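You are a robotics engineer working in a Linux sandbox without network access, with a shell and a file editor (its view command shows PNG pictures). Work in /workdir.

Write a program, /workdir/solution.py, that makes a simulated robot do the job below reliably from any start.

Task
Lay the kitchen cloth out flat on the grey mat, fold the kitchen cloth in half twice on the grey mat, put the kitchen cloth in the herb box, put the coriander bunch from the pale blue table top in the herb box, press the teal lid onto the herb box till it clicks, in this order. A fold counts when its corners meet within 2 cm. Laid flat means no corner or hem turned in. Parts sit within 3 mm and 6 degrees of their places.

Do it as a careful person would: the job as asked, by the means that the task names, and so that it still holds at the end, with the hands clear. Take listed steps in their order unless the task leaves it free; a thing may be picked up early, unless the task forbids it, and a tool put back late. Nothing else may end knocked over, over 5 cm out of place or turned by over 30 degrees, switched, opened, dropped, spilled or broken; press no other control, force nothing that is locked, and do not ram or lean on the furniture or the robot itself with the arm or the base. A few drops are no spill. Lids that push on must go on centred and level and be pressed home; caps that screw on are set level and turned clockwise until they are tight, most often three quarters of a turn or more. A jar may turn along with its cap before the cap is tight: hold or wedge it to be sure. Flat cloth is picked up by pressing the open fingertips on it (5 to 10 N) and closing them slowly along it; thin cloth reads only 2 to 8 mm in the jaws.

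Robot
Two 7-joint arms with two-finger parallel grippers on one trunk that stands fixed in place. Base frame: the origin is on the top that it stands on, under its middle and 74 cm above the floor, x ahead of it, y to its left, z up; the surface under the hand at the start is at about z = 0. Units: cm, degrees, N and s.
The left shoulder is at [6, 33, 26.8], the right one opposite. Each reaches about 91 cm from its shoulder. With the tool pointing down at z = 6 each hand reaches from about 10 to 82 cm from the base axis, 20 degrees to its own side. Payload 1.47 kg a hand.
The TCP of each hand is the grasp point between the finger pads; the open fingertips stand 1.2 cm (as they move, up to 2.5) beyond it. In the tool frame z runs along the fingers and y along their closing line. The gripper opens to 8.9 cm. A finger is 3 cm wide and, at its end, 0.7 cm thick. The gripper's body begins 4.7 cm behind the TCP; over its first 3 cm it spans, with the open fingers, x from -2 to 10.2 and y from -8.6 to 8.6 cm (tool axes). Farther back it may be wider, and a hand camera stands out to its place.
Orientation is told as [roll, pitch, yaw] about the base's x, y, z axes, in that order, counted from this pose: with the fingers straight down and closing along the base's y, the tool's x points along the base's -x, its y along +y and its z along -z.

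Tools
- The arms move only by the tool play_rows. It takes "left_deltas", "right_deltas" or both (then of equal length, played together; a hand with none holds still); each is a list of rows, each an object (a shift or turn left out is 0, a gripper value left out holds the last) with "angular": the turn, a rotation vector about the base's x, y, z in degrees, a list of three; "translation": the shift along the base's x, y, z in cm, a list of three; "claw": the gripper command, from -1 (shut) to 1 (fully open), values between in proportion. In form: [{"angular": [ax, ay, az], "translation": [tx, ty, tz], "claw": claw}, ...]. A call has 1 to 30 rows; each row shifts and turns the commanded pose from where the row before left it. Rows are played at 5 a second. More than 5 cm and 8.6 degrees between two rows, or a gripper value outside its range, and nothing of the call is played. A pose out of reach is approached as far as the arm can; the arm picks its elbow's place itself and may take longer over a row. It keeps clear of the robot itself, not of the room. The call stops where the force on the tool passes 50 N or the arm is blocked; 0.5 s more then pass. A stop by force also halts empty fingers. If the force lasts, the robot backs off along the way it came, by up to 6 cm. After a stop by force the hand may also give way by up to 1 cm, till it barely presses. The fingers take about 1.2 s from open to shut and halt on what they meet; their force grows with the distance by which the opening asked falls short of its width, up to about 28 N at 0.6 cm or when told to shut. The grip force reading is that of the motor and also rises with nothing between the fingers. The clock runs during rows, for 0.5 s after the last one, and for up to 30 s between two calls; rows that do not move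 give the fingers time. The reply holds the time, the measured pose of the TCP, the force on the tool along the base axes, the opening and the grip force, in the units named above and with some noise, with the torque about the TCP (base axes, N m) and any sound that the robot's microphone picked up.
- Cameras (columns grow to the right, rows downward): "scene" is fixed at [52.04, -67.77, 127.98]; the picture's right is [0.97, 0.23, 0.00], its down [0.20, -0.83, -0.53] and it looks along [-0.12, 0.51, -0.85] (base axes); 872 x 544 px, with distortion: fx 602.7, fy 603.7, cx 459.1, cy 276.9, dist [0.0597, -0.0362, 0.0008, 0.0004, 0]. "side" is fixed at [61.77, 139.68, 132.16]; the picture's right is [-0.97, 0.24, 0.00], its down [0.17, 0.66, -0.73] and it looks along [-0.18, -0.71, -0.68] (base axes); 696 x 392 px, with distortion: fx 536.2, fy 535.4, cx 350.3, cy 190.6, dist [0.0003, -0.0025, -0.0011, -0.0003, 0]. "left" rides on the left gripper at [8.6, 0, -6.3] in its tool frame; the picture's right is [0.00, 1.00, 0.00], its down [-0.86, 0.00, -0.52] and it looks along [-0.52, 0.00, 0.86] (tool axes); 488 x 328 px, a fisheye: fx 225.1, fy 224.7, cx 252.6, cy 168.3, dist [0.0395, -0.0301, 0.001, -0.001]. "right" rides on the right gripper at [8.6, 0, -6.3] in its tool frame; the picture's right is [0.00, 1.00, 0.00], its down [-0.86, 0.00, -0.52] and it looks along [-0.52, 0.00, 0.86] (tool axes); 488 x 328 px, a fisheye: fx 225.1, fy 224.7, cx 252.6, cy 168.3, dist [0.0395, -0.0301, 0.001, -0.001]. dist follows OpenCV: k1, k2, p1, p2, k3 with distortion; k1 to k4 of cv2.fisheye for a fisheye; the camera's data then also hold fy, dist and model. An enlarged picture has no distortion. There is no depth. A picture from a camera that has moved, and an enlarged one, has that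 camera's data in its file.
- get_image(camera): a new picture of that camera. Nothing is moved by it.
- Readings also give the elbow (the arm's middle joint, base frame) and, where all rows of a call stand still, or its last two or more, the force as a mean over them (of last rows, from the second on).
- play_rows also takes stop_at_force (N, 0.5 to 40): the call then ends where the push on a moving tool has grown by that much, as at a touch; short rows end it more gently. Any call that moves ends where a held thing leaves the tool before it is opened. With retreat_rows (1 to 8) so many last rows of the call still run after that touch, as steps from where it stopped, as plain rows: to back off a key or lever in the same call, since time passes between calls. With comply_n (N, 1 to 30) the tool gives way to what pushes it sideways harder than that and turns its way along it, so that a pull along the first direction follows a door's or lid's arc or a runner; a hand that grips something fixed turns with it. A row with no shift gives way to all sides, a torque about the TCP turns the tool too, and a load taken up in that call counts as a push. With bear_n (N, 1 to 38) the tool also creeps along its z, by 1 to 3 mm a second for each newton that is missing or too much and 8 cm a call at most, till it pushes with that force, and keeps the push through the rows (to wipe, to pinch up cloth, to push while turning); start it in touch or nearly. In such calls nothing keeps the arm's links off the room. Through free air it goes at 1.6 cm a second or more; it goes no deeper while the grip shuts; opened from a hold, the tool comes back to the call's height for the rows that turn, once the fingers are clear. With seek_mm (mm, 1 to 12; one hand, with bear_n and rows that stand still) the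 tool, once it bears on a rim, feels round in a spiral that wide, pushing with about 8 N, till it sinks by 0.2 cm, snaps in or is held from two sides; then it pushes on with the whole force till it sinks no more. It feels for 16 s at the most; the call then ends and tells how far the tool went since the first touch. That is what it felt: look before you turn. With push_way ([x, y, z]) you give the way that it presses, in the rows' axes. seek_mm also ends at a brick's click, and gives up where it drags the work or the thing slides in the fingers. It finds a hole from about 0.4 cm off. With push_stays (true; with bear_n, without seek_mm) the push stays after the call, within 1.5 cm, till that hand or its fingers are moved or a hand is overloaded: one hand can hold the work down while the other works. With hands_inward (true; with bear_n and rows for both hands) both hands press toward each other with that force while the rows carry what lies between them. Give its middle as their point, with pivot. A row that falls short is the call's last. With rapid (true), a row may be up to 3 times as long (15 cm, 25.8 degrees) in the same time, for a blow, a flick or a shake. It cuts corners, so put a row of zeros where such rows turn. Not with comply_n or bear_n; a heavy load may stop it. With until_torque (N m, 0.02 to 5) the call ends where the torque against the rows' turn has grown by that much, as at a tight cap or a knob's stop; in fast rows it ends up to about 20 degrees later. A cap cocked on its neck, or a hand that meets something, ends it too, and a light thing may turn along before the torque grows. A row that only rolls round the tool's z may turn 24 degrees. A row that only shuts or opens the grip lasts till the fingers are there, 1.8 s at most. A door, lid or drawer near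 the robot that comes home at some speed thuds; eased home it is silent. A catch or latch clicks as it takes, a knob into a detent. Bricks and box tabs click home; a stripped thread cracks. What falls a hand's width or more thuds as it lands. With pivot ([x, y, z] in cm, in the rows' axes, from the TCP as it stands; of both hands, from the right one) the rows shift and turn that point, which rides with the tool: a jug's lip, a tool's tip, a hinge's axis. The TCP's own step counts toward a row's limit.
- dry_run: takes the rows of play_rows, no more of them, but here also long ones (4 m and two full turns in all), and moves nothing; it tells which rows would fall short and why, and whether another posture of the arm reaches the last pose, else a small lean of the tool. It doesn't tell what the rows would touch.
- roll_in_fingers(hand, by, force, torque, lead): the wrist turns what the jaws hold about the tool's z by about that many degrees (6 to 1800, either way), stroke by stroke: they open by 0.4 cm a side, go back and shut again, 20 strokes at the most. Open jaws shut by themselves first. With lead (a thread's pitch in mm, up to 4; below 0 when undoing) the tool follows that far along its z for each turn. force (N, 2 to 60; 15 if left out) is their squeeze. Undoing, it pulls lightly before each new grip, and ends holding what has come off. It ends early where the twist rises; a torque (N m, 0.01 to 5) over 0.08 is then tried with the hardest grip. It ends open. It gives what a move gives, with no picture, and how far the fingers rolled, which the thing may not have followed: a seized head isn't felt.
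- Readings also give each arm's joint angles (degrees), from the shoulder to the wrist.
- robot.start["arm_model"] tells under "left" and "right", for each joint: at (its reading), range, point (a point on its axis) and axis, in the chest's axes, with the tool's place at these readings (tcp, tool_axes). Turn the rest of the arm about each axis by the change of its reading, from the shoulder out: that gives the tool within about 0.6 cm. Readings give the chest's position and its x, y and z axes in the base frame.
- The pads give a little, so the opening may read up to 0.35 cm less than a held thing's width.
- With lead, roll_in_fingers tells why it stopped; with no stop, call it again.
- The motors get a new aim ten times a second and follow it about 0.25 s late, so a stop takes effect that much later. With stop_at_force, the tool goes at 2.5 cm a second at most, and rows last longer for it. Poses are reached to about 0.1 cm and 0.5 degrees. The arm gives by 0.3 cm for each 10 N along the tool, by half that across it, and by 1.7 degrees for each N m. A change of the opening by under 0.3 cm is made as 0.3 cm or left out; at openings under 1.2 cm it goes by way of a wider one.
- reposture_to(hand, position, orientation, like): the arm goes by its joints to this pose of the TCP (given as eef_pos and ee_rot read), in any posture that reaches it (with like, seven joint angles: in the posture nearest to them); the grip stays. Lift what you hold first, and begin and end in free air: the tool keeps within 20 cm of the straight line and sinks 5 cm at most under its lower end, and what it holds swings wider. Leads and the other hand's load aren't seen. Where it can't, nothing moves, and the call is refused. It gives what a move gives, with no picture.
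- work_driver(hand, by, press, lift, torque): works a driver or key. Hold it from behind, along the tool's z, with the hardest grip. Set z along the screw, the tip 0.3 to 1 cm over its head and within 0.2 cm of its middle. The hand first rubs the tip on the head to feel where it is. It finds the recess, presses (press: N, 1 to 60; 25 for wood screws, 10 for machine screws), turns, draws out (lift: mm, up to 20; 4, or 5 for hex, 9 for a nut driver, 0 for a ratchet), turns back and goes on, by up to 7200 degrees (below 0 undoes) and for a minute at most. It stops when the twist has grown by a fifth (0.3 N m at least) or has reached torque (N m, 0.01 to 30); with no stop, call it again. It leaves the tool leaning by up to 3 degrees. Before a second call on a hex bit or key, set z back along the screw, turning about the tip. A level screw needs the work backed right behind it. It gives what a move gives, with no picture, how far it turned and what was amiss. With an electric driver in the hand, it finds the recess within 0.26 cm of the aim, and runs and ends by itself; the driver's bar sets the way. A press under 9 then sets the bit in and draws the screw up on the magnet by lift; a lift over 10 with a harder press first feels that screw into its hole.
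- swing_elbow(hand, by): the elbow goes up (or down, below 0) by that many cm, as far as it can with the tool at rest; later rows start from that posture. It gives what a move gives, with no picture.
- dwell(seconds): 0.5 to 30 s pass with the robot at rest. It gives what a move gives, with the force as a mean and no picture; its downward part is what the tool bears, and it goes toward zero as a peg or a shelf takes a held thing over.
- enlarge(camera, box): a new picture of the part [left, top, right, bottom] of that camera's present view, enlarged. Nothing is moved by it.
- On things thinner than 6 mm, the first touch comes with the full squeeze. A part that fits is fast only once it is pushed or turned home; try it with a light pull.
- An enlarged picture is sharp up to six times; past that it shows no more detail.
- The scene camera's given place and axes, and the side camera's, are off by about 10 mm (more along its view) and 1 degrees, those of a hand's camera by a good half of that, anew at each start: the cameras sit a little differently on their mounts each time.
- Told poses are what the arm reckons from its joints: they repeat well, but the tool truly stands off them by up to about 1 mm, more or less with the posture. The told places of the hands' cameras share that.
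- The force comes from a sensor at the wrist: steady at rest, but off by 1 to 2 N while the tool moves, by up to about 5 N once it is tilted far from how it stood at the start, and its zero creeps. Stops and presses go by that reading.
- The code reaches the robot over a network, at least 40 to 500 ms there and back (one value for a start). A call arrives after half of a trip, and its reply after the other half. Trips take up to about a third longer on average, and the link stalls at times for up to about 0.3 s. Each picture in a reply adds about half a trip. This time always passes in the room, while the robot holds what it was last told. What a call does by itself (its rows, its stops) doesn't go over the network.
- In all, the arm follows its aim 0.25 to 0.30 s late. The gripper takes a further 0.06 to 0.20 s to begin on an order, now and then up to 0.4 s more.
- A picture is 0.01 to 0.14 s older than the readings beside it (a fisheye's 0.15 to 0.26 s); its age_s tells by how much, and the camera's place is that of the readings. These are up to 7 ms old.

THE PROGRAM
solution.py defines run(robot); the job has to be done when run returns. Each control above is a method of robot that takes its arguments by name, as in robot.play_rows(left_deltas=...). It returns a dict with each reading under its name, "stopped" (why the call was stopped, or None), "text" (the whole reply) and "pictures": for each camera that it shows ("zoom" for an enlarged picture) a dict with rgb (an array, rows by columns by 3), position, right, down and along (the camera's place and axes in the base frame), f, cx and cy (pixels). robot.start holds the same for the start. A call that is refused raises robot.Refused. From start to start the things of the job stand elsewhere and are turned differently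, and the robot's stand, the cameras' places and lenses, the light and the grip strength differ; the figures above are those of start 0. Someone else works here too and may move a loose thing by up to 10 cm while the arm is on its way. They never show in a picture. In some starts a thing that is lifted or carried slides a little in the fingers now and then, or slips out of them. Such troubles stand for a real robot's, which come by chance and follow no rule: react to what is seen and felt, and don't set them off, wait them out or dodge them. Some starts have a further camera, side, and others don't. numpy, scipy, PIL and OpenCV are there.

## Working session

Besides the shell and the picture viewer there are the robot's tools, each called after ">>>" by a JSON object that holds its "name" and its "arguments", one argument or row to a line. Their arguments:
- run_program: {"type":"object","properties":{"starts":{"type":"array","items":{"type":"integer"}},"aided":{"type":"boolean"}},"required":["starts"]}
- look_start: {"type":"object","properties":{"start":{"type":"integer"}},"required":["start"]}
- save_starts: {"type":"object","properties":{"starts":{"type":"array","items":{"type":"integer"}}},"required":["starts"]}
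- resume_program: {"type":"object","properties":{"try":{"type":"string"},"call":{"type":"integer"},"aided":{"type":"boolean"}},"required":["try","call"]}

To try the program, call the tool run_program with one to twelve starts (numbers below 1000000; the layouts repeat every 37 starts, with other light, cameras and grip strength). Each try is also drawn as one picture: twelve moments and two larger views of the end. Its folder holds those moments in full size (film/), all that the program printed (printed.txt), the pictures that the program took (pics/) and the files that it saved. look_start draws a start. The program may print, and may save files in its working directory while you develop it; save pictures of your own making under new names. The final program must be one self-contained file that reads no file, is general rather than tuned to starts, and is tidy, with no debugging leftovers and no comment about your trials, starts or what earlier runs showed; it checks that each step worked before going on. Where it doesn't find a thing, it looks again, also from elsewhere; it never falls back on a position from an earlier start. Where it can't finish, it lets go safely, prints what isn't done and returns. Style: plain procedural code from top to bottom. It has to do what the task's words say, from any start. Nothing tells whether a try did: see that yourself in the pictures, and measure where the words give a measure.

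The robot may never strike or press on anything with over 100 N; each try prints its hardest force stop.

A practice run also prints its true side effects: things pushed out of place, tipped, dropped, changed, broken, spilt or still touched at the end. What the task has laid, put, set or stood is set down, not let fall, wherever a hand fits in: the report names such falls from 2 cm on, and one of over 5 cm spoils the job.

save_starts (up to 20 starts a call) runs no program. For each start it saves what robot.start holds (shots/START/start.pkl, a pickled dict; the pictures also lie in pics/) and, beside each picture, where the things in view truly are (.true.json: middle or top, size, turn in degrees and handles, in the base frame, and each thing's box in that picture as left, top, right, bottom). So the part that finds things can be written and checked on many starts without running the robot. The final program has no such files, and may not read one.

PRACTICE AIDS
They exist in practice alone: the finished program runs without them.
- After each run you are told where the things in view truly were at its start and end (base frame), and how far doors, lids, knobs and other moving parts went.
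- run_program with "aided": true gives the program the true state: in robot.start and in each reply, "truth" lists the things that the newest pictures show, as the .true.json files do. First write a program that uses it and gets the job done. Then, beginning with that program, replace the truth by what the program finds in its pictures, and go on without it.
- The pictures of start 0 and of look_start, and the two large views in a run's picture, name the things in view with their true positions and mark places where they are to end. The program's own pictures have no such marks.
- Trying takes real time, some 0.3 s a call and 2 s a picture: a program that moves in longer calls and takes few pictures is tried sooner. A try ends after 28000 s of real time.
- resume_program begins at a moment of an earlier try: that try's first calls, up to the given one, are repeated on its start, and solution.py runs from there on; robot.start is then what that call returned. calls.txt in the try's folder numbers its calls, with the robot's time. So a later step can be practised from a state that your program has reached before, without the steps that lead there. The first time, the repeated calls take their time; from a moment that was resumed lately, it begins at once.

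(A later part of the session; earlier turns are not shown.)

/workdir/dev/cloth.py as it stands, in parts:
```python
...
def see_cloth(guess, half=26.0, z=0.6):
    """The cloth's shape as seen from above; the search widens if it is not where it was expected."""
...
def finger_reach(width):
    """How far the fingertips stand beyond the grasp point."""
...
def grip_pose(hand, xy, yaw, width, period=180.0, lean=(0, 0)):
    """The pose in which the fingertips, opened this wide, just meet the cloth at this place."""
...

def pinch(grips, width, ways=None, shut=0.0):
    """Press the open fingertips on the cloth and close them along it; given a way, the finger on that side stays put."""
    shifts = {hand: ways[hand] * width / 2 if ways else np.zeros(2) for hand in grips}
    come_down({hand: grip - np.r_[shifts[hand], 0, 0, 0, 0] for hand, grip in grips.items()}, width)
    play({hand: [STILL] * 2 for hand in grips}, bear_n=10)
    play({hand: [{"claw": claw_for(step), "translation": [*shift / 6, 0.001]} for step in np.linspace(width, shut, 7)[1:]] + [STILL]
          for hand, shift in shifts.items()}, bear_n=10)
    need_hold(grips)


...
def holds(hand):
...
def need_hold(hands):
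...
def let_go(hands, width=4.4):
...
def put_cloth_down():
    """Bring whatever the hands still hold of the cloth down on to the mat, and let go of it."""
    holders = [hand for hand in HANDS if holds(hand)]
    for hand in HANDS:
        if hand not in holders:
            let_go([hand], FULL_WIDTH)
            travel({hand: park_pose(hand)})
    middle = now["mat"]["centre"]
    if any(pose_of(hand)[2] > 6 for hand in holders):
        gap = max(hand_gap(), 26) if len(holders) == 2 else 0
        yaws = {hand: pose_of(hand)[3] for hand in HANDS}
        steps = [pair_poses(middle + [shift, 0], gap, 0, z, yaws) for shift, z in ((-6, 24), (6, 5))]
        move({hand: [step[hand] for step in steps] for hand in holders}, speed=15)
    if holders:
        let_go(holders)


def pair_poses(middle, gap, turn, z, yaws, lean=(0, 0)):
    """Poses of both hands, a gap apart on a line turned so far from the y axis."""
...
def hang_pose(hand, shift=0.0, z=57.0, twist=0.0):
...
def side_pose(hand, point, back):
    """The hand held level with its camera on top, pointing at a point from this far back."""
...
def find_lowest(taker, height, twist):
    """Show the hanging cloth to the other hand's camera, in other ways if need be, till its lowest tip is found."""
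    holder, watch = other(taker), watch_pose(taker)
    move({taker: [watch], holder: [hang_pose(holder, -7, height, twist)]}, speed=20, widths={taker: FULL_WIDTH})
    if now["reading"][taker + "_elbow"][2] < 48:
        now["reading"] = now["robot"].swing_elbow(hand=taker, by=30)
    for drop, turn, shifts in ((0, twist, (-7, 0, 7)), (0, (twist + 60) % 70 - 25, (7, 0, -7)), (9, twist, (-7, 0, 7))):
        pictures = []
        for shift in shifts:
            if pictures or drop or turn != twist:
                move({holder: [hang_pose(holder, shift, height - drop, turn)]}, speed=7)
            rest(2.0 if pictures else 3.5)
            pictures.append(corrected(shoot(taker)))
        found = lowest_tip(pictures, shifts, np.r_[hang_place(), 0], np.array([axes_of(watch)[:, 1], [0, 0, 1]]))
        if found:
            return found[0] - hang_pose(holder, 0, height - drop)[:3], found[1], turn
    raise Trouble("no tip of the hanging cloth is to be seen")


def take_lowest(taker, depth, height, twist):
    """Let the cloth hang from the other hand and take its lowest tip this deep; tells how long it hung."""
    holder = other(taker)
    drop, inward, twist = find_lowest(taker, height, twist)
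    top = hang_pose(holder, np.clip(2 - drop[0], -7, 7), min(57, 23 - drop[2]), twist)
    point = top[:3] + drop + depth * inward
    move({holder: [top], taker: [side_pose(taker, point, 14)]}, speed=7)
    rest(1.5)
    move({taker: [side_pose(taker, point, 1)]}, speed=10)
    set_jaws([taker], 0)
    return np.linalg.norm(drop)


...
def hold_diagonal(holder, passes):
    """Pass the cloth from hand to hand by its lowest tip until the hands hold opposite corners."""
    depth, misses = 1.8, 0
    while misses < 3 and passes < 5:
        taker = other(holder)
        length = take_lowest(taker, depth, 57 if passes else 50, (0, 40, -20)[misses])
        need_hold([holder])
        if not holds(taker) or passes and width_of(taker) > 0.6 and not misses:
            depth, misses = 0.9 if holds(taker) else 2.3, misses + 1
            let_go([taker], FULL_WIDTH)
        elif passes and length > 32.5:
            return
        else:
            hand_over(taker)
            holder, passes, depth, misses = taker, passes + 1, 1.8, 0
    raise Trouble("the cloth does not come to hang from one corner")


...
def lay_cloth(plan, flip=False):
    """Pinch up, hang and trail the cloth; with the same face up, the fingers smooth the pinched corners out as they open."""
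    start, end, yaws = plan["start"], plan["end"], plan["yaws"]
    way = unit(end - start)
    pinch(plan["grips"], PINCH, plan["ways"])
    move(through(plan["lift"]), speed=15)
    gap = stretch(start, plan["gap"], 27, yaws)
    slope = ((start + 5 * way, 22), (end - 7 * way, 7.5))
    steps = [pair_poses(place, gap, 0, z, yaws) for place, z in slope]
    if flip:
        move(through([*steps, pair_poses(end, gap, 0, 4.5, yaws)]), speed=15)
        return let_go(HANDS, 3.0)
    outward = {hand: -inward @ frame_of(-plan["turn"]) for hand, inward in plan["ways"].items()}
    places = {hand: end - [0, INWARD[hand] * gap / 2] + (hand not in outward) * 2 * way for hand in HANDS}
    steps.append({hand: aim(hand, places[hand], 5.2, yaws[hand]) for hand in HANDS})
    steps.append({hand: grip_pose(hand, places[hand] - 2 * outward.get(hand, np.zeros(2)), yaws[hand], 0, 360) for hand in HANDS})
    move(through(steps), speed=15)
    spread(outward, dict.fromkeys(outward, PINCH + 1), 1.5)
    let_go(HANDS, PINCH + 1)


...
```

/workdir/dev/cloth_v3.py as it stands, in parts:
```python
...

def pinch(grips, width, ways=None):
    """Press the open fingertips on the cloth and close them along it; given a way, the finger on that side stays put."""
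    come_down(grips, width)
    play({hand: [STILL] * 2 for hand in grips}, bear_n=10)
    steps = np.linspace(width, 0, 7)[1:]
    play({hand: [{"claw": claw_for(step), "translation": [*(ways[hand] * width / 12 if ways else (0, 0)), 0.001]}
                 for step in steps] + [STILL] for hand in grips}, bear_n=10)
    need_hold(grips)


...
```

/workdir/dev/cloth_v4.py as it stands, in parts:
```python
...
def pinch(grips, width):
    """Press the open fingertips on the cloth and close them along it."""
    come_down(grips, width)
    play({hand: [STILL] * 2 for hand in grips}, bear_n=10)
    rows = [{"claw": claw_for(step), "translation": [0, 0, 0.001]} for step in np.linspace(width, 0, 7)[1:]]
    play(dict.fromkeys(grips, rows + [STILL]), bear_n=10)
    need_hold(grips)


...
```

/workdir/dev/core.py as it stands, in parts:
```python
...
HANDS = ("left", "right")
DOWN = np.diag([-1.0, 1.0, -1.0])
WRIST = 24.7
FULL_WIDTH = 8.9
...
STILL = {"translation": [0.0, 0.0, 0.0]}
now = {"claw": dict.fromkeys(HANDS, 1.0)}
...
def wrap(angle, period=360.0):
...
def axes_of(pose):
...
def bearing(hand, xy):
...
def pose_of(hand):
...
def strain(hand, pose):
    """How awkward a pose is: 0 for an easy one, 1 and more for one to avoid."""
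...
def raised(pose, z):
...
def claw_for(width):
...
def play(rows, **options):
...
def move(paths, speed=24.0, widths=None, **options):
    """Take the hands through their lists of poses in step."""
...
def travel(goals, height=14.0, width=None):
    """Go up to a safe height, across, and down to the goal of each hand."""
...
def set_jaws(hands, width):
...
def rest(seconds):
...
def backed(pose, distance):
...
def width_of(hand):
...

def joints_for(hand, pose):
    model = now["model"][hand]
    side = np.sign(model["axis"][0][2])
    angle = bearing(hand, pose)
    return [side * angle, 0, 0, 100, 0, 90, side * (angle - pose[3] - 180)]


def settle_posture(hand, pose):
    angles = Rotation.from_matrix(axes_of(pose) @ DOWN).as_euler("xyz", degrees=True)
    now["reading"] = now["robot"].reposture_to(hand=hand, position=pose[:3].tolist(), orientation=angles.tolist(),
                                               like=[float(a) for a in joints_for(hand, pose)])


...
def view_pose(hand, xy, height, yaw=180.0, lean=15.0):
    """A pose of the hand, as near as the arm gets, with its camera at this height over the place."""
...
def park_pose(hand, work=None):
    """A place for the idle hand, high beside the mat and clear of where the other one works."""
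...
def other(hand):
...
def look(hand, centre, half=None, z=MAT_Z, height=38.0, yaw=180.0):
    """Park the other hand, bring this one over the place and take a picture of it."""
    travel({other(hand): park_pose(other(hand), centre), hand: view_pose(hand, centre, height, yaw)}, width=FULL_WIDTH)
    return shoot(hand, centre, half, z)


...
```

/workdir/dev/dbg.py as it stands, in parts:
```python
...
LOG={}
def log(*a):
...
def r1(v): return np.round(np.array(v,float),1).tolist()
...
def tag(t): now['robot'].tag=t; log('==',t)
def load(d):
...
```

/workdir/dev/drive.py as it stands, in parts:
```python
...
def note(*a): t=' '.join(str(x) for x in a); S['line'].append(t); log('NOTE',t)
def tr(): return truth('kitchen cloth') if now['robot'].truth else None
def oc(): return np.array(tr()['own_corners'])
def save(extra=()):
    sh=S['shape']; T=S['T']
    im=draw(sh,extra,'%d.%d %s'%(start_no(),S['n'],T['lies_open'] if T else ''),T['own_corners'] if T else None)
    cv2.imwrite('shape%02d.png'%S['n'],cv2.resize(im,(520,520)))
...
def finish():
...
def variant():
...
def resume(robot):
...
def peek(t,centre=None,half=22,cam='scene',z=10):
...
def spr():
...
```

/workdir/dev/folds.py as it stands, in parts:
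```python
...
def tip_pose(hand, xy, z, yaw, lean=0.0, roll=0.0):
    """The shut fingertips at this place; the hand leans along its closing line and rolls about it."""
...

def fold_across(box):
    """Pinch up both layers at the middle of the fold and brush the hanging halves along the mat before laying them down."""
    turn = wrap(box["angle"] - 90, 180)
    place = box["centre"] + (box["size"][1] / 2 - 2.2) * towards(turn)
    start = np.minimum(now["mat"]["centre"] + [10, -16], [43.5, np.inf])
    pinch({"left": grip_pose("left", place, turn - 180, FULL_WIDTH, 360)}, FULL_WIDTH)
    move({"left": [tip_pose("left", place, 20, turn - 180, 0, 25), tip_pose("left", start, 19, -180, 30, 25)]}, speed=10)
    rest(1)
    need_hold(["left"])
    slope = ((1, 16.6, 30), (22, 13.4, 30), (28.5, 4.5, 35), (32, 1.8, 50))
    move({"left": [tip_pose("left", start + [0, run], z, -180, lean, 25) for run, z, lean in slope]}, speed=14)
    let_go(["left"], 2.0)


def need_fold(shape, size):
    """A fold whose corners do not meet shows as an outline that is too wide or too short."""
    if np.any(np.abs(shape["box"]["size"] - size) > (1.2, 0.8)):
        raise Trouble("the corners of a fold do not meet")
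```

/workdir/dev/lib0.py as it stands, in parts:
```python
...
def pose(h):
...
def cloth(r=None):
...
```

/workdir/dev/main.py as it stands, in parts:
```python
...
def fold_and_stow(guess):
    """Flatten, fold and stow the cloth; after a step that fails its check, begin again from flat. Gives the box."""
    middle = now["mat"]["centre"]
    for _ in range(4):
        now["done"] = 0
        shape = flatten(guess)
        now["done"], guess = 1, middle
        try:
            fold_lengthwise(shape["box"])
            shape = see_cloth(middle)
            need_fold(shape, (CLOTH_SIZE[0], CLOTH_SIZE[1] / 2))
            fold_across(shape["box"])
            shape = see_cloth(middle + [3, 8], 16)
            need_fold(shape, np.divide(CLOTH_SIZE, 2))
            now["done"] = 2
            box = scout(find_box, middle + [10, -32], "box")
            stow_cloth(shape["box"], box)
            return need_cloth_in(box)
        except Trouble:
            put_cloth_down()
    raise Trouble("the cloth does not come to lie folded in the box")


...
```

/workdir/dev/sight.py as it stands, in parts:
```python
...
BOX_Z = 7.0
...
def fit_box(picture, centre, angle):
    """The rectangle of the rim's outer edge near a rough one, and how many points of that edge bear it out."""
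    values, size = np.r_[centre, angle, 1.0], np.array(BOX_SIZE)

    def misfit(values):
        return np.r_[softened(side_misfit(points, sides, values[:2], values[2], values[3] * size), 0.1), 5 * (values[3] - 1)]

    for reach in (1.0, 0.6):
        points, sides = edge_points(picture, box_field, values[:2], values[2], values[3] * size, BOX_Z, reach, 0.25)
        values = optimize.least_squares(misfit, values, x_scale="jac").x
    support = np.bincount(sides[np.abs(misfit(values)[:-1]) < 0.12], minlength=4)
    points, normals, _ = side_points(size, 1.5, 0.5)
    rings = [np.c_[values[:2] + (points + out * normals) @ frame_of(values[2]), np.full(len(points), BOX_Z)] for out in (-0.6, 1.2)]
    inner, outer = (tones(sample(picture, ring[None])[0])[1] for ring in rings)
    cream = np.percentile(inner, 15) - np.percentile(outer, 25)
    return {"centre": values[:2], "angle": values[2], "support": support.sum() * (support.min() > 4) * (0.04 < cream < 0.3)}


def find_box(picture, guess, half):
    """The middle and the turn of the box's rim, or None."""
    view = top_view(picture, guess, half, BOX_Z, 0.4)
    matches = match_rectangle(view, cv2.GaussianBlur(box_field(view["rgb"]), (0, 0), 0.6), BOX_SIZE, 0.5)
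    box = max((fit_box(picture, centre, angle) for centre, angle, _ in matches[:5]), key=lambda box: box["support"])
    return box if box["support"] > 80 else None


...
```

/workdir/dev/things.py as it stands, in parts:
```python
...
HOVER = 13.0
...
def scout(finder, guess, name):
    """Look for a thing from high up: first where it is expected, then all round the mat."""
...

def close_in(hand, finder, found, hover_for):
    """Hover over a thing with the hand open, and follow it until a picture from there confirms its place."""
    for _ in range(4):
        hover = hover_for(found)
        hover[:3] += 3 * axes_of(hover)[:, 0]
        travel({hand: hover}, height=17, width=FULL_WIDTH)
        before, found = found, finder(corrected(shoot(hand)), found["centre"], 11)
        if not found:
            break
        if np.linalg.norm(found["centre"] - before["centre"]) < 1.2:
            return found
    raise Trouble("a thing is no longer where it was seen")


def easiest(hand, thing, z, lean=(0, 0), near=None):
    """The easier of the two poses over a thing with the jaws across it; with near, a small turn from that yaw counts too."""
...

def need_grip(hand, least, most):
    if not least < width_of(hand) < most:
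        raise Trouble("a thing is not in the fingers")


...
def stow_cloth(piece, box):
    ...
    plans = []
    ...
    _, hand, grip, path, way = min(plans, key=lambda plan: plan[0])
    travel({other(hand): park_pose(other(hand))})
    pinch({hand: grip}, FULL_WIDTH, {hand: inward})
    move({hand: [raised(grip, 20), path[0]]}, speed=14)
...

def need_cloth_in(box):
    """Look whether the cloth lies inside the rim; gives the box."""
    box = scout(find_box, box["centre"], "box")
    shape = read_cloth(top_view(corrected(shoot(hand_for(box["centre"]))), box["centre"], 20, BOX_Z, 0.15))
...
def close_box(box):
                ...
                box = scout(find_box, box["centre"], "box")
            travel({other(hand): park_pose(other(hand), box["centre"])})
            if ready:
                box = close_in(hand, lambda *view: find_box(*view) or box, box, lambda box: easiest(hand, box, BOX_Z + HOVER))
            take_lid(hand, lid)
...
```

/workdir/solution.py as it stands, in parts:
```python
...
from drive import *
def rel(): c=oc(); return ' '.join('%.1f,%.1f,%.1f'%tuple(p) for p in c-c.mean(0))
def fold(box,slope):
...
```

```bash
cd /workdir; for s in 0 2 4 6 7 9 11 15 22 28 29; do echo "== $s: $(grep '^NOTE' runs/134_start$s/log.txt | cut -c6- | cut -c1-44 | tr '\n' ' ' | sed 's/e[0-9] //g' | cut -c1-900)"; done; python3 - <<'E'
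import re,glob
for d in sorted(glob.glob('/workdir/runs/134_start*'))[:6]:
    L=open(d+'/log.txt').read().split('\n'); last={}; out=[]
    for l in L:
        k=re.match(r'\s+([lr]) n\d+ (\[.*?\]) (\[.*?\]) .* q(\[.*?\]) e([\d.]+)',l)
        if k:
            rot=eval(k[3]); lev=abs(rot[1])>80
            if k[1]=='l' and lev and not last.get('lev'): out.append('%s%s'%(k[2].replace(' ',''),k[4].replace(' ','')))
            if k[1]=='l': last['lev']=lev
    print(d.split('/')[-1],*out[:2])
E
```

```text
== 0: [0.24] r27/0.29 notip l35/0.15 apexl u0.99 y4 layl-1 c0.3 [0.82] laylr+1 c0.0 TROUBLE(the arms are in each other's way) TROUBLE(None) z3.4 
== 2: [0.27] r30/0.16 l32/0.24 r31/0.16 l34/0.24 apexl u0.97 y-4 l34/0.19 apexr u0.97 y-2 layr-1 c0.6 [0.85] laylr+1 c0.0 [0.95] pull1 41.4/39.8 g1.2 [0.98] FLAT@149 [41.4, 40.6] [0.51] STRIP@160 [[-0.4, -0.5, -1.2], [0.1, -0.2, - [0.26] Q@171 spread 4.0 4.0 [16.8, 12.9] [18.1, 13. TROUBLE(the arms are in each other's way) [0.22] r32/0.19 l35/0.19 apexl u0.93 y0 layl-1 c0.6 [0.79] laylr+1 c0.1 [0.96] pull1 39.9/41.1 g1.0 [0.98] FLAT@265 [40.2, 40.7] CAP 
== 4: [0.32] r33/0.20 l35/0.20 apexl u0.96 y5 layl-1 c0.2 [0.81] laylr+1 c0.0 [0.98] pull0 40.0/41.7 g1.0 [0.99] FLAT@100 [41.4, 40.5] [0.51] STRIP@111 [[-0.1, -0.5, 0.1], [0.1, -0.7, 0. [0.27] Q@122 spread 6.5 6.5 [18.2, 13.3] [19.1, 13. BOX@137 spread 5.5 5.5 4.4 carry z3.1 carry z3.3 IN takel TROUBLE(a thing is not in the fingers) takel z4.5 taker z10.6 press True CLOSED TROUBLE(None) 
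== 6: [0.25] r26/0.15 l26/0.32 r28/0.27 l27/0.24 r31/1.00 r31/0.20 TROUBLE(the cloth does not come to hang from [0.23] r28/0.24 l38/0.24 apexl u0.97 y2 layl-1 c0.6 [0.41] TROUBLE(stopped in row 7 (right hand): the a [0.29] r39/0.20 l38/0.27 apexl u0.95 y5 layl-1 c0.5 CAP 
== 7: [0.25] r30/0.19 l38/0.16 apexl u0.97 y4 layl-1 c0.6 [0.83] laylr+1 c0.0 [0.97] pull1 40.5/42.1 g1.8 [0.97] layFLIPlr-1 c0.3 [0.72] laylr+1 c0.0 [0.98] pull0 41.1/41.7 g2.1 [1.0] FLAT@138 [40.8, 40.8] [0.51] STRIP@149 [[-0.2, 0.3, 0.6], [0.0, -0.4, 0.2 [0.29] Q@160 spread 2.2 2.2 [17.3, 13.5] [17.6, 14. TROUBLE(the arms are in each other's way) [0.24] e12 r31/0.19 l31/0.92 l33/0.19 apexl u0.97 y7 layl-1 c0.5 [0.45] r31/0.08 CAP 
== 9: [0.26] r34/0.20 l37/0.20 apexl u0.97 y3 layl-1 c0.5 [0.96] pull0 39.5/42.0 g0.9 [0.97] pull1 41.4/39.9 g0.8 [0.98] FLAT@90 [41.1, 40.5] [0.52] STRIP@101 [[0.2, -0.1, 0.1], [0.2, -0.8, 0.2 [0.28] Q@112 spread 5.7 5.6 [16.5, 13.4] [19.1, 14. TROUBLE(the arms are in each other's way) [0.22] r17/0.17 TROUBLE(stopped in row 9 (right hand): the h [0.21] r31/0.26 l31/0.17 e11 r32/0.26 l31/0.00 l32/0.26 e12 r27/0.20 TROUBLE(the cloth does not come to hang from [0.18] CAP 
== 11: [0.24] r30/0.20 l37/0.27 apexl u0.95 y-3 l37/0.20 apexr u0.97 y-3 layr-1 c0.5 [0.81] laylr-1 c0.4 [0.78] laylr+1 c0.1 [0.98] pull1 41.1/41.3 g1.9 [0.99] pull1 40.9/41.8 g1.4 [0.99] layFLIPlr-1 c0.3 [0.72] laylr+1 c0.0 [0.98] pull0 40.6/41.8 g0.9 [0.97] pull1 42.0/40.0 g0.8 [0.99] FLAT@185 [41.2, 40.0] [0.51] STRIP@196 [[-0.1, 0.0, 0.2], [0.0, -0.3, 0.2 [0.25] Q@207 spread 2.8 2.7 [15.4, 13.4] [16.3, 13. TROUBLE(the arms are in each other's way) [0.23] r32/0.41 l28/0.27 CAP 
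== 15: [0.27] r26/0.29 l34/0.23 apexl u0.97 y-5 l35/0.29 apexr u0.97 y-6 layr-1 c1.1 [0.85] laylr+1 c0.5 [0.95] pull0 41.2/40.4 g1.3 [0.97] FLAT@120 [40.6, 40.3] [0.51] STRIP@131 [[-0.2, -0.2, -0.6], [0.0, 0.0, -0 [0.26] Q@142 spread 2.6 2.6 [16.0, 13.2] [17.3, 14. TROUBLE(the arms are in each other's way) [0.22] r33/0.00 r33/1.04 l35/0.20 apexl u0.97 y7 layl-1 c0.4 [0.89] pull1 38.0/41.8 g1.1 [0.9] pull0 38.4/42.2 g0.8 [0.89] pull1 40.1/39.7 g0.5 [0.93] pull0 39.6/41.3 g0.6 [0.89] laylr+1 c0.6 CAP 
== 22: [0.26] r31/0.23 l36/0.17 apexl none l35/0.21 r31/0.00 r32/0.23 l33/0.21 apexl none l34/0.21 r34/0.27 apexl u0.97 y3 layl-1 c0.4 [0.89] pull0 40.5/39.0 g1.5 [0.91] pull1 40.9/39.4 g0.5 [0.9] pull0 39.5/40.5 g0.9 [0.94] pull1 40.7/40.3 g0.9 [0.92] laylr+1 c0.3 [0.97] pull1 40.8/40.9 g1.3 [0.99] layFLIPlr-1 c0.4 [0.71] laylr+1 c0.4 [0.98] FLAT@263 [40.5, 38.9] CAP 
== 28: [0.25] r27/0.24 l34/0.00 l34/0.00 l35/0.00 TROUBLE(the cloth does not come to hang from [0.25] r30/0.16 l30/0.20 r35/0.00 r35/0.00 r35/0.00 TROUBLE(the cloth does not come to hang from [0.24] r30/0.00 r31/0.28 l31/0.36 r33/0.16 apexl none CAP 
== 29: [0.27] r27/0.19 l31/0.19 r31/0.23 l31/0.27 notip r29/0.23 TROUBLE(the cloth does not come to hang from [0.27] e10 r23/0.00 r33/0.19 l29/0.19 r40/0.19 apexl u0.95 y2 layl-1 c0.1 [0.92] pull0 38.5/40.9 g0.9 [0.98] layFLIPlr+1 c0.0 [0.69] laylr-1 c0.0 [0.95] pull1 42.0/39.7 g1.3 [1.0] FLAT@258 [41.0, 40.6] CAP 
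134_start0 [40.4,28.3,28.7][18,20,-51,120,60,130,-152]
134_start1 [40.4,28.1,28.7][18,20,-51,120,60,129,-151] [40.5,28.2,28.8][12,18,-45,120,60,127,-150]
134_start11 [40.4,38.3,28.7][-9,27,-36,106,52,137,-155] [40.4,38.2,28.7][-28,23,-12,107,49,130,-149]
134_start15 [40.5,50.4,28.8][-54,38,7,83,40,137,-142] [40.4,50.2,28.8][-71,41,30,85,34,130,-134]
134_start2 [40.5,38.5,28.7][-11,27,-34,105,51,136,-154] [40.4,38.5,28.7][-7,28,-39,105,52,138,-155]
134_start22 [40.4,50.2,28.6][-38,40,-16,81,46,144,-151] [40.4,50.4,28.7][-52,38,4,83,41,138,-143]
```

```bash
cd /workdir; awk '/^5[0-9] |^6[0-9] |^7[0-2] /{p=1} /^73 /{p=0} p' runs/134_start28/log.txt | sed -n '20,75p' | cut -c1-190
```

```text
     cloth [[35.9, 16.0, 31.9], [36.4, 30.6, 22.3], [32.0, 22.6, 37.2], [36.2, 20.9, 55.7]] 0.13 top58.7
== hangl
56 play_rows w301 t141.5 
     l n5 [40.4, 48.3, 28.7] [4, 88, 79] F[0.2, 0.3, 0.3] w8.88 g0.0 q[-34, 37, -18, 86, 46, 142, -152] e47.29
     r n5 [28.0, 22.1, 57.0] [-32, 39, -142] F[0.4, -0.7, 0.1] w0.24 g6.2 q[38, -4, 25, 87, 22, 52, 6] e56.4
     cloth [[25.4, 16.4, 33.7], [29.2, 29.8, 23.3], [23.9, 24.0, 38.1], [27.3, 21.1, 56.9]] 0.13 top59.3
57 swing_elbow w303 t142.6 hand=left by=30
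     l n0 [40.4, 48.3, 28.8] [4, 88, 79] F[0.3, 0.3, 0.2] w8.88 g0.1 q[-34, 37, -18, 86, 46, 142, -152] e47.29
     left hand out of reach, approached as far as the arm can: row 1
     cloth [[24.8, 16.4, 33.8], [30.5, 29.9, 23.3], [24.1, 24.2, 38.0], [27.3, 21.1, 56.9]] 0.13 top59.3
58 dwell w311 t147.0 seconds=3.5
     cloth [[25.1, 16.2, 33.8], [30.2, 29.8, 23.3], [24.1, 24.0, 38.0], [27.4, 21.1, 56.9]] 0.13 top59.3
59 get_image w314 left hangl
60 play_rows w318 t149.3 
     r n5 [35.0, 22.1, 57.0] [-32, 39, -142] F[0.2, -0.9, 0.3] w0.24 g5.7 q[35, 4, 22, 78, 23, 56, 1] e55.7
     cloth [[33.8, 16.4, 33.7], [38.6, 30.1, 23.5], [31.8, 24.1, 37.9], [34.3, 21.1, 56.9]] 0.13 top59.3
61 dwell w322 t152.2 seconds=2.0
     cloth [[31.4, 16.5, 33.8], [37.1, 29.7, 23.3], [30.8, 24.3, 38.0], [34.3, 21.1, 56.9]] 0.13 top59.3
62 get_image w324 left hangl
63 play_rows w328 t154.7 
     r n6 [42.1, 22.0, 57.0] [-32, 39, -141] F[-0.2, -0.9, 0.0] w0.24 g5.9 q[33, 15, 21, 64, 21, 61, -2] e53.9
     cloth [[39.1, 16.5, 33.7], [45.6, 29.7, 23.4], [38.5, 24.3, 37.9], [41.4, 21.0, 56.9]] 0.13 top59.3
64 dwell w332 t157.5 seconds=2.0
     cloth [[38.6, 16.3, 33.8], [44.4, 29.7, 23.4], [38.1, 24.1, 38.0], [41.4, 21.0, 56.9]] 0.13 top59.4
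65 get_image w335 left hangl
NOTE e0
[37.5, 29.6, 23.6] [-0.1, 0.0, 1.0] [[32.0, 16.4, 33.8], [37.5, 29.6, 23.4], [31.1, 24.2, 38.0], [34.4, 21.0, 56.9]]
66 play_rows w343 t161.1 
     l n6 [40.3, 43.2, 25.7] [5, 88, 80] F[0.4, 0.5, 0.1] w8.88 g0.0 q[-28, 33, -19, 98, 46, 134, -155] e48.78
     r n6 [34.4, 22.1, 56.4] [-32, 39, -141] F[0.1, -0.6, 0.1] w0.24 g6.0 q[35, 3, 23, 80, 23, 54, 1] e55.8
     cloth [[30.5, 16.4, 33.3], [35.6, 29.7, 22.6], [30.1, 24.2, 37.5], [33.8, 21.1, 56.3]] 0.13 top58.7
67 dwell w348 t163.4 seconds=1.5
     cloth [[30.8, 16.4, 33.2], [36.6, 29.5, 22.7], [30.4, 24.3, 37.4], [33.8, 21.1, 56.3]] 0.13 top58.7
68 play_rows w353 t165.7 
     l n7 [37.0, 30.6, 25.3] [-11, 88, 64] F[0.5, 0.7, 0.3] w8.88 g0.1 q[-18, 15, -16, 125, 50, 120, -154] e53.89
     cloth [[31.2, 16.5, 33.1], [37.1, 29.8, 22.7], [30.7, 24.3, 37.3], [33.8, 21.1, 56.3]] 0.13 top58.7
69 play_rows w357 t168.1 
     l n1 [37.0, 30.6, 25.3] [-11, 88, 64] F[0.5, 0.7, 0.4] w0.0 g19.3 q[-18, 15, -16, 125, 50, 120, -154] e53.89
     cloth [[31.1, 16.4, 33.2], [37.2, 28.5, 22.7], [30.4, 24.3, 37.4], [33.8, 21.1, 56.3]] 0.13 top58.7
NOTE l34/0.00
HANG [[-3.3, -5.7, -23.2], [2.8, 6.4, -33.7], [-4.0, 2.2, -19.0], [-0.6, -1.0, -0.1]] [0.24]
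70 play_rows w363 t170.4 
     l n1 [37.0, 30.6, 25.3] [-11, 88, 64] F[0.6, 0.8, 0.3] w8.88 g0.0 q[-18, 15, -16, 125, 50, 120, -154] e53.89
     cloth [[31.5, 16.3, 33.2], [38.6, 29.0, 22.8], [30.8, 24.3, 37.3], [33.8, 21.1, 56.3]] 0.13 top58.7
71 play_rows w366 t171.6 
     l n2 [39.0, 38.5, 25.6] [-11, 88, 64] F[0.5, 0.3, 0.1] w8.88 g0.0 q[-25, 25, -17, 110, 46, 128, -155] e51.29
     cloth [[30.9, 16.7, 33.1], [37.0, 29.7, 22.7], [30.4, 24.5, 37.4], [33.7, 21.1, 56.3]] 0.13 top58.7
== hangl
72 play_rows w371 t174.1 
     l n8 [40.4, 48.2, 28.7] [6, 88, 81] F[0.6, 0.4, 0.2] w8.88 g0.0 q[-33, 37, -19, 86, 46, 143, -152] e47.2
     r n8 [28.0, 22.1, 57.0] [27, 42, -60] F[0.3, -0.9, 0.1] w0.24 g5.0 q[37, -4, 25, 87, 22, 52, -53] e56.4
     cloth [[29.6, 16.3, 32.5], [25.9, 29.8, 23.0], [24.3, 21.4, 37.9], [28.2, 20.9, 56.8]] 0.15 top59.5
```

```bash
cd /workdir/dev; cp cloth.py cloth_v6.py; python3 - <<'E'
import re
def sub(f,a,b,n=1):
    s=open(f).read(); assert s.count(a)>=1,(f,a); open(f,'w').write(s.replace(a,b))
# postures
sub('core.py','''def joints_for(hand, pose):
    model = now["model"][hand]
    side = np.sign(model["axis"][0][2])
    angle = bearing(hand, pose)
    return [side * angle, 0, 0, 100, 0, 90, side * (angle - pose[3] - 180)]


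def settle_posture(hand, pose):
    angles = Rotation.from_matrix(axes_of(pose) @ DOWN).as_euler("xyz", degrees=True)
    now["reading"] = now["robot"].reposture_to(hand=hand, position=pose[:3].tolist(), orientation=angles.tolist(),
                                               like=[float(a) for a in joints_for(hand, pose)])
''','''def settle_posture(hand, pose, wrist=None):
    """Go to a pose by the joints, into a posture with the elbow up; stays put where the robot finds no such way."""
    angle = bearing(hand, backed(pose, WRIST))
    joints = [angle, 0, 0, 110, *(wrist or (0, 90, angle - pose[3] - 180))]
    turn = Rotation.from_matrix(axes_of(pose) @ DOWN).as_euler("xyz", degrees=True)
    try:
        now["reading"] = now["robot"].reposture_to(hand=hand, position=pose[:3].tolist(), orientation=turn.tolist(),
                                                   like=[float(joint) for joint in joints])
    except now["robot"].Refused:
        rest(0.5)
''')
sub('core.py','''    travel({other(hand): park_pose(other(hand), centre), hand: view_pose(hand, centre, height, yaw)}, width=FULL_WIDTH)
    return''','''    goals = {other(hand): park_pose(other(hand), centre), hand: view_pose(hand, centre, height, yaw)}
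    travel(goals, width=FULL_WIDTH)
    for arm, goal in goals.items():
        if abs(now["reading"][arm + "_joint angles"][2]) > 55:
            settle_posture(arm, goal)
    return''')
sub('cloth.py','''    move({taker: [watch], holder: [hang_pose(holder, -7, height, twist)]}, speed=20, widths={taker: FULL_WIDTH})
    if now["reading"][taker + "_elbow"][2] < 48:
        now["reading"] = now["robot"].swing_elbow(hand=taker, by=30)
''','''    move({holder: [hang_pose(holder, -7, height, twist)]}, speed=20)
    if pose_of(taker)[2] > 35 or np.linalg.norm(pose_of(taker)[4:]) < 70:
        settle_posture(taker, watch, {"left": (50, 130, -150), "right": (85, 93, -138)}[taker])
    move({taker: [watch]}, speed=20, widths={taker: FULL_WIDTH})
''')
sub('cloth.py','rest(2.0 if pictures else 3.5)','rest(2.0 if pictures or not (drop or turn != twist) else 3.5)')
sub('cloth.py','''def take_lowest(taker, depth, height, twist):
    """Let the cloth hang from the other hand and take its lowest tip this deep; tells how long it hung."""''','''def take_lowest(taker, depth, beyond, height, twist):
    """Let the cloth hang from the other hand and take its lowest tip this deep, reaching so far beyond; tells how long it hung."""''')
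sub('cloth.py','side_pose(taker, point, 1)]','side_pose(taker, point, -beyond)]')
sub('cloth.py','''    depth, misses = 1.8, 0
''','''    bite, misses = (1.8, -0.2), 0
''')
sub('cloth.py','take_lowest(taker, depth, 57','take_lowest(taker, *bite, 57')
sub('cloth.py','depth, misses = 0.9 if holds(taker) else 2.3, misses + 1','bite, misses = (0.9, -1.0) if holds(taker) else (1.8, 1.3), misses + 1')
sub('cloth.py','holder, passes, depth, misses = taker, passes + 1, 1.8, 0','holder, passes, bite, misses = taker, passes + 1, (1.8, -0.2), 0')
sub('cloth.py','''        steps = [pair_poses(middle + [shift, 0], gap, 0, z, yaws) for shift, z in ((-6, 24), (6, 5))]
        move({hand: [step[hand] for step in steps] for hand in holders}, speed=15)
''','''        for shift, z in ((-6, 24), (6, 5)):
            step = pair_poses(middle + [shift, 0], gap, 0, z, yaws)
            move({hand: [step[hand]] for hand in holders}, speed=15)
''')
sub('cloth.py','''    steps.append({hand: grip_pose(hand, places[hand] - 2 * outward.get(hand, np.zeros(2)), yaws[hand], 0, 360) for hand in HANDS})
''','''    slack = np.clip(0.7 * (gap - plan["gap"] - 0.5), 0, 2)
    steps.append({hand: grip_pose(hand, places[hand] - slack * outward.get(hand, np.zeros(2)), yaws[hand], 0, 360) for hand in HANDS})
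''')
# fold 2
s=open('folds.py').read(); a=s.index('def fold_across'); b=s.index('def need_fold')
open('folds.py','w').write(s[:a]+'''def fold_across(box):
    """Pinch up both layers at the middle of the strip and trail the two hanging halves down on to the mat."""
    yaw, start = wrap(box["angle"] - 90, 180) - 180, now["mat"]["centre"] + [2, -17]
    pinch({"left": grip_pose("left", box["centre"], yaw, FULL_WIDTH, 360)}, FULL_WIDTH)
    move({"left": [tip_pose("left", box["centre"], 17, yaw), tip_pose("left", start, 16, -180, 20)]}, speed=10)
    rest(1)
    need_hold(["left"])
    slope = ((1, 13.3, 20), (18, 10.0, 20), (27, 4, 22), (31.5, 1.5, 25))
    move({"left": [tip_pose("left", start + [0, run], z, -180, lean) for run, z, lean in slope]}, speed=14)
    let_go(["left"], 2.0)


'''+s[b:])
# box finder
sub('sight.py','''    return {"centre": values[:2], "angle": values[2], "support": support.sum() * (support.min() > 4) * (0.04 < cream < 0.3)}''',
'''    return {"centre": values[:2], "angle": values[2], "whole": support.min() > 4,
            "support": support.sum() * (np.sum(support > 4) > 2) * (0.04 < cream < 0.3)}''')
sub('sight.py','''key=lambda box: box["support"])
''','''key=lambda box: box["support"] * (1 + box["whole"]))
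''')
sub('sight.py','"""The middle and the turn of the box\'s rim, or None."""','"""The middle and the turn of the box\'s rim, and whether all four of its sides show; or None."""')
sub('things.py','''def close_in(''','''def see_box(guess):
    """The box, looked at again from straight above if a side of it does not show."""
    for _ in range(3):
        box = scout(find_box, guess, "box")
        if box["whole"]:
            break
        guess = box["centre"] + [1, 0]
    return box


def close_in(''')
sub('things.py','scout(find_box, box["centre"], "box")','see_box(box["centre"])')
sub('things.py','''                box = close_in(hand, lambda *view: find_box(*view) or box, box, lambda box: easiest(hand, box, BOX_Z + HOVER))''',
'''                box = confirm_box(hand, box)''')
sub('things.py','''def need_grip(''','''def confirm_box(hand, box):
    """The box as it shows from where this hand will work over it, if it shows whole from there."""
    def finder(*view):
        found = find_box(*view)
        return found if found and found["whole"] else box

    return close_in(hand, finder, box, lambda found: easiest(hand, found, BOX_Z + HOVER))


def need_grip(''')
sub('main.py','scout(find_box, middle + [10, -32], "box")','see_box(middle + [12, -32])')
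sub('things.py','''    travel({other(hand): park_pose(other(hand))})
    pinch(''','''    travel({other(hand): park_pose(other(hand), box["centre"])})
    pinch(''')
E
grep -n "joints_for\|np.sign(now\[\"model\"\]" *.py | grep -v "^old\|_v" ; python3 - <<'E'
import pickle
m=pickle.load(open('/workdir/shots/0/start.pkl','rb'))['arm_model']
print([m[h]['axis'][0] for h in m],[m[h]['axis'][6] for h in m])
E
grep -h "reposture" -A1 /workdir/runs/134_start1/log.txt | cut -c1-170 | head; grep -n "width\|3.07" /workdir/runs/134_start2/log.txt | head -3; grep -n "w3.07" -B4 -A6 /workdir/runs/134_start2/log.txt | cut -c1-170 | head -24
```

```text
core.py:65:    wrist = reading[hand + "_joint angles"][6] * np.sign(now["model"][hand]["axis"][6][2])
[[0.0, 0.0, -1.0], [0.0, 0.0, 1.0]] [[0.0, 0.0, 1.0], [-0.0003, -0.0009, -1.0]]
1 reposture_to w3 t4.4 hand=left
     l n0 [40.1, 41.9, 45.0] [0, 20, -180] F[-1.1, -0.1, -0.3] w8.89 g0.1 q[-18, -36, -1, 118, 6, 79, -18] e53.61
--
2 reposture_to w6 t8.8 hand=right
     r n0 [40.0, -10.0, 45.0] [0, 20, 180] F[-0.2, 0.1, -0.1] w8.89 g0.1 q[35, -23, 5, 108, -11, 79, 40] e55.81
585:     l n7 [43.0, 27.8, 2.8] [0, 0, -147] F[2.1, -1.2, 13.9] w3.07 g5.9 q[-55, 13, 59, 148, -26, 27, 60] e54.69
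587:HANG [[1.5, -11.3, -2.3], [-1.3, -9.7, -0.8], [-1.5, -9.0, -2.4], [2.1, -10.7, -2.4]] [3.07]
588:p 3.07
581-177 play_rows w832 t396.3 bear_n=10
582-     l n2 [40.4, 31.5, 1.6] [1, 0, -147] F[0.1, -1.9, 7.5] w8.96 g1.7 q[-64, 10, 62, 155, -24, 22, 52] e55.2
583-     cloth [[44.0, 17.5, 0.5], [41.1, 19.0, 1.9], [41.0, 19.7, 0.4], [44.7, 18.1, 0.4]] 0.26 top4.3
584-178 play_rows w841 t398.7 bear_n=10
585:     l n7 [43.0, 27.8, 2.8] [0, 0, -147] F[2.1, -1.2, 13.9] w3.07 g5.9 q[-55, 13, 59, 148, -26, 27, 60] e54.69
586-     cloth [[44.5, 16.5, 0.5], [41.7, 18.1, 2.0], [41.5, 18.8, 0.4], [45.1, 17.1, 0.4]] 0.19 top4.5
587-HANG [[1.5, -11.3, -2.3], [-1.3, -9.7, -0.8], [-1.5, -9.0, -2.4], [2.1, -10.7, -2.4]] [3.07]
588-p 3.07
589-NOTE TROUBLE(the arms are in each other's way)
590-179 play_rows w846 t400.0 
591-     r n1 [36.0, -17.8, 33.0] [0, 0, -180] F[0.6, 0.0, -0.3] w8.88 g0.1 q[8, -29, 14, 126, 7, 82, 20] e54.9
```

```bash
cd /workdir/dev; python3 - <<'E'
def sub(f,a,b,n=1):
    s=open(f).read(); assert s.count(a)>=1,(f,a); open(f,'w').write(s.replace(a,b))
sub('core.py','''    angle = bearing(hand, backed(pose, WRIST))
    joints = [angle, 0, 0, 110, *(wrist or (0, 90, angle - pose[3] - 180))]
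''','''    side, angle = np.sign(now["model"][hand]["axis"][0][2]), bearing(hand, backed(pose, WRIST))
    joints = [side * angle, 0, 0, 110, *(wrist or (0, 90, side * (angle - pose[3] - 180)))]
''')
sub('cloth.py','''for step in np.linspace(width, shut, 7)[1:]] + [STILL]
          for hand, shift in shifts.items()}, bear_n=10)''','''for step in np.linspace(width, 0, 7)[1:]]
          + [{"claw": -1.0}] for hand, shift in shifts.items()}, bear_n=10)''')
sub('cloth.py','def pinch(grips, width, ways=None, shut=0.0):','def pinch(grips, width, ways=None):')
E
cat > e_stow.py <<'E'
import sys; sys.path.insert(0,'/workdir/dev')
from drive import *
def rel(): c=oc(); return ' '.join('%.1f,%.1f,%.1f'%tuple(p) for p in c-c.mean(0))
def stow(piece,box,across,width,how):
    hand='right'
    yaw0=piece['angle']+(0 if across else 90)
    grip=grip_pose(hand,piece['centre'],yaw0,width,180)
    yaw1=box['angle']+(0 if across else 90)
    end=min((grip_pose(hand,box['centre'],yaw1+f,0,360) for f in (0,180)),key=lambda p:strain(hand,p)+abs(p[3]-grip[3])/400)
    travel({'left':park_pose('left')})
    cloth.pinch({hand:grip},width); note('w',width_of(hand))
    move({hand:[raised(grip,19),raised(end,19)]},speed=12); rest(1); note('w',width_of(hand),spr(),'z%.1f'%(oc()[:,2].mean()-16.5)); peek('hang',box['centre'],14,z=12)
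    move({hand:[raised(end,end[2]+.6)]},speed=8); note(spr()); peek('down',box['centre'],14,z=3)
    if how=='spread':
        play({hand:[STILL]*2},bear_n=4)
        st=np.linspace(0,width,9)
        play({hand:[{'claw':claw_for(b),'translation':[0,0,finger_reach(b)-finger_reach(a)]} for a,b in zip(st,st[1:])]+[STILL]},bear_n=4)
    else: set_jaws([hand],width)
    let_go([hand],None)
V=[(0,8.9,'spread'),(1,8.9,'spread'),(0,6.0,'open'),(1,6.0,'open')]
def run(robot):
    m=resume(robot); LOG['cap']=45; v=V[variant()%len(V)]; note(v)
    try:
        sh=cloth.see_cloth(m); folds.fold_across(sh['box']); tag('h'); sh=cloth.see_cloth(m+[2,8],17); note(spr(),r1(sh['box']['size']),r1(sh['size']),r1(sh['centre']-m))
        box=things.see_box(m+[12,-32]); stow(sh['box'],box,*v); tag('end'); look('right',box['centre'],14,2); note(spr(),rel(),tr()['top_z'],tr()['lies_open'])
    except Cap: note('CAP')
    except Exception as e: note('EXC',repr(e)[:90]); log(traceback.format_exc())
    finish()
E
rm -f /tmp/variant.txt; cp e_stow.py ../solution.py
```

```text
(no output)
```

>>> {"name": "resume_program", "arguments": {
  "try": "134_start9",
  "call": 101,
  "aided": true
}}

```text
start 9: the program ran to its end; ended at 280 s after 34 calls; force stops 0; side effects: none; picture: runs/141_start9/film.png
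truly, at the start (base frame, cm): kitchen cloth middle [25.0, 53.6, 1.9], its own corners [[19.8, 44.8, 0.2], [29.0, 45.3, 0.1], [27.1, 59.6, 0.1], [12.7, 56.3, 1.7]], 26% lying open; grey mat top [36.4, 18.0, 0.3], turned -90.0 degrees; herb box top [46.3, -16.2, 0.4], turned 164.0 degrees; coriander bunch middle [25.2, -6.4, 1.7], turned 72.0 degrees; herb box middle [46.3, -16.2, 3.5], turned 164.0 degrees; herb box lid middle [58.2, 55.1, 1.8], turned 113.0 degrees; rack post middle [40.4, -35.0, 10.1], turned -90.0 degrees; rack post middle [34.4, -35.0, 10.1], turned -90.0 degrees
truly, at the end (base frame, cm): kitchen cloth middle [46.2, -8.9, 3.7], its own corners [[46.2, -22.6, 0.5], [54.0, -6.9, 3.3], [39.6, 0.4, 0.5], [36.3, -4.1, 1.7]], 35% lying open; grey mat top [36.4, 18.0, 0.3], turned -90.0 degrees; herb box top [46.3, -16.2, 0.4], turned 164.0 degrees; coriander bunch middle [24.9, -6.6, 1.7], turned 74.0 degrees; herb box middle [46.3, -16.2, 3.5], turned 164.0 degrees; herb box lid middle [58.2, 55.1, 1.8], turned 113.0 degrees; rack post middle [40.4, -35.0, 10.1], turned -90.0 degrees; rack post middle [34.4, -35.0, 10.1], turned -90.0 degrees; rack post middle [28.4, -35.0, 10.1], turned -90.0 degrees; rack post middle [22.4, -35.0, 10.1], turned -90.0 degrees; post holder middle [31.4, -35.0, 1.8], turned -90.0 degrees; yellow basket middle [33.4, -49.5, 3.1], turned 0.0 degrees
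(0, 8.9, 'spread') [0.52] [0.27] spread 1.5 1.2 [16.9, 13.1] [17.0, 13.4] [1.8, 10.6] w 0.99 w 0.92 spread 26.4 23.9 z-11.7 spread 21.2 21.2 spread 23.9 23.9 2.2,-14.3,-1.0 10.0,1.4,1.8 -4.4,8.7,-1.0 -7.7,4.2,0.2 8.0 0.35 t 279.3 calls 31
```

>>> {"name": "resume_program", "arguments": {
  "try": "134_start9",
  "call": 101,
  "aided": true
}}

```text
start 9: the program ran to its end; ended at 281 s after 34 calls; force stops 0; side effects: none; picture: runs/142_start9/film.png
truly, at the start (base frame, cm): kitchen cloth middle [25.0, 53.6, 1.9], its own corners [[19.8, 44.8, 0.2], [29.0, 45.3, 0.1], [27.1, 59.6, 0.1], [12.7, 56.3, 1.7]], 26% lying open; grey mat top [36.4, 18.0, 0.3], turned -90.0 degrees; herb box top [46.3, -16.2, 0.4], turned 164.0 degrees; coriander bunch middle [25.2, -6.4, 1.7], turned 72.0 degrees; herb box middle [46.3, -16.2, 3.5], turned 164.0 degrees; herb box lid middle [58.2, 55.1, 1.8], turned 113.0 degrees; rack post middle [40.4, -35.0, 10.1], turned -90.0 degrees; rack post middle [34.4, -35.0, 10.1], turned -90.0 degrees
truly, at the end (base frame, cm): kitchen cloth middle [46.3, -15.1, 1.5], its own corners [[41.3, -8.5, 1.3], [40.2, -9.4, 2.2], [40.2, -10.4, 0.8], [41.0, -10.0, 0.5]], 21% lying open; grey mat top [36.4, 18.0, 0.3], turned -90.0 degrees; herb box top [46.3, -16.2, 0.4], turned 164.0 degrees; coriander bunch middle [24.9, -6.6, 1.7], turned 74.0 degrees; herb box middle [46.3, -16.2, 3.5], turned 164.0 degrees; herb box lid middle [58.2, 55.1, 1.8], turned 113.0 degrees; rack post middle [40.4, -35.0, 10.1], turned -90.0 degrees; rack post middle [34.4, -35.0, 10.1], turned -90.0 degrees; rack post middle [28.4, -35.0, 10.1], turned -90.0 degrees; rack post middle [22.4, -35.0, 10.1], turned -90.0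 degrees; post holder middle [31.4, -35.0, 1.8], turned -90.0 degrees; yellow basket middle [33.4, -49.5, 3.1], turned 0.0 degrees
(1, 8.9, 'spread') [0.52] [0.28] spread 1.4 1.1 [16.8, 13.1] [17.0, 13.4] [1.9, 10.6] w 1.06 w 0.59 spread 10.0 3.8 z-2.6 spread 3.9 1.6 spread 2.3 2.2 0.6,1.1,0.1 -0.5,0.2,1.0 -0.5,-0.8,-0.4 0.3,-0.4,-0.7 4.0 0.21 t 280.8 calls 31
```

```bash
cd /workdir; python3 dev/show.py 141+142 h,hang,down,end 5 300
```

```text
(no output)
```

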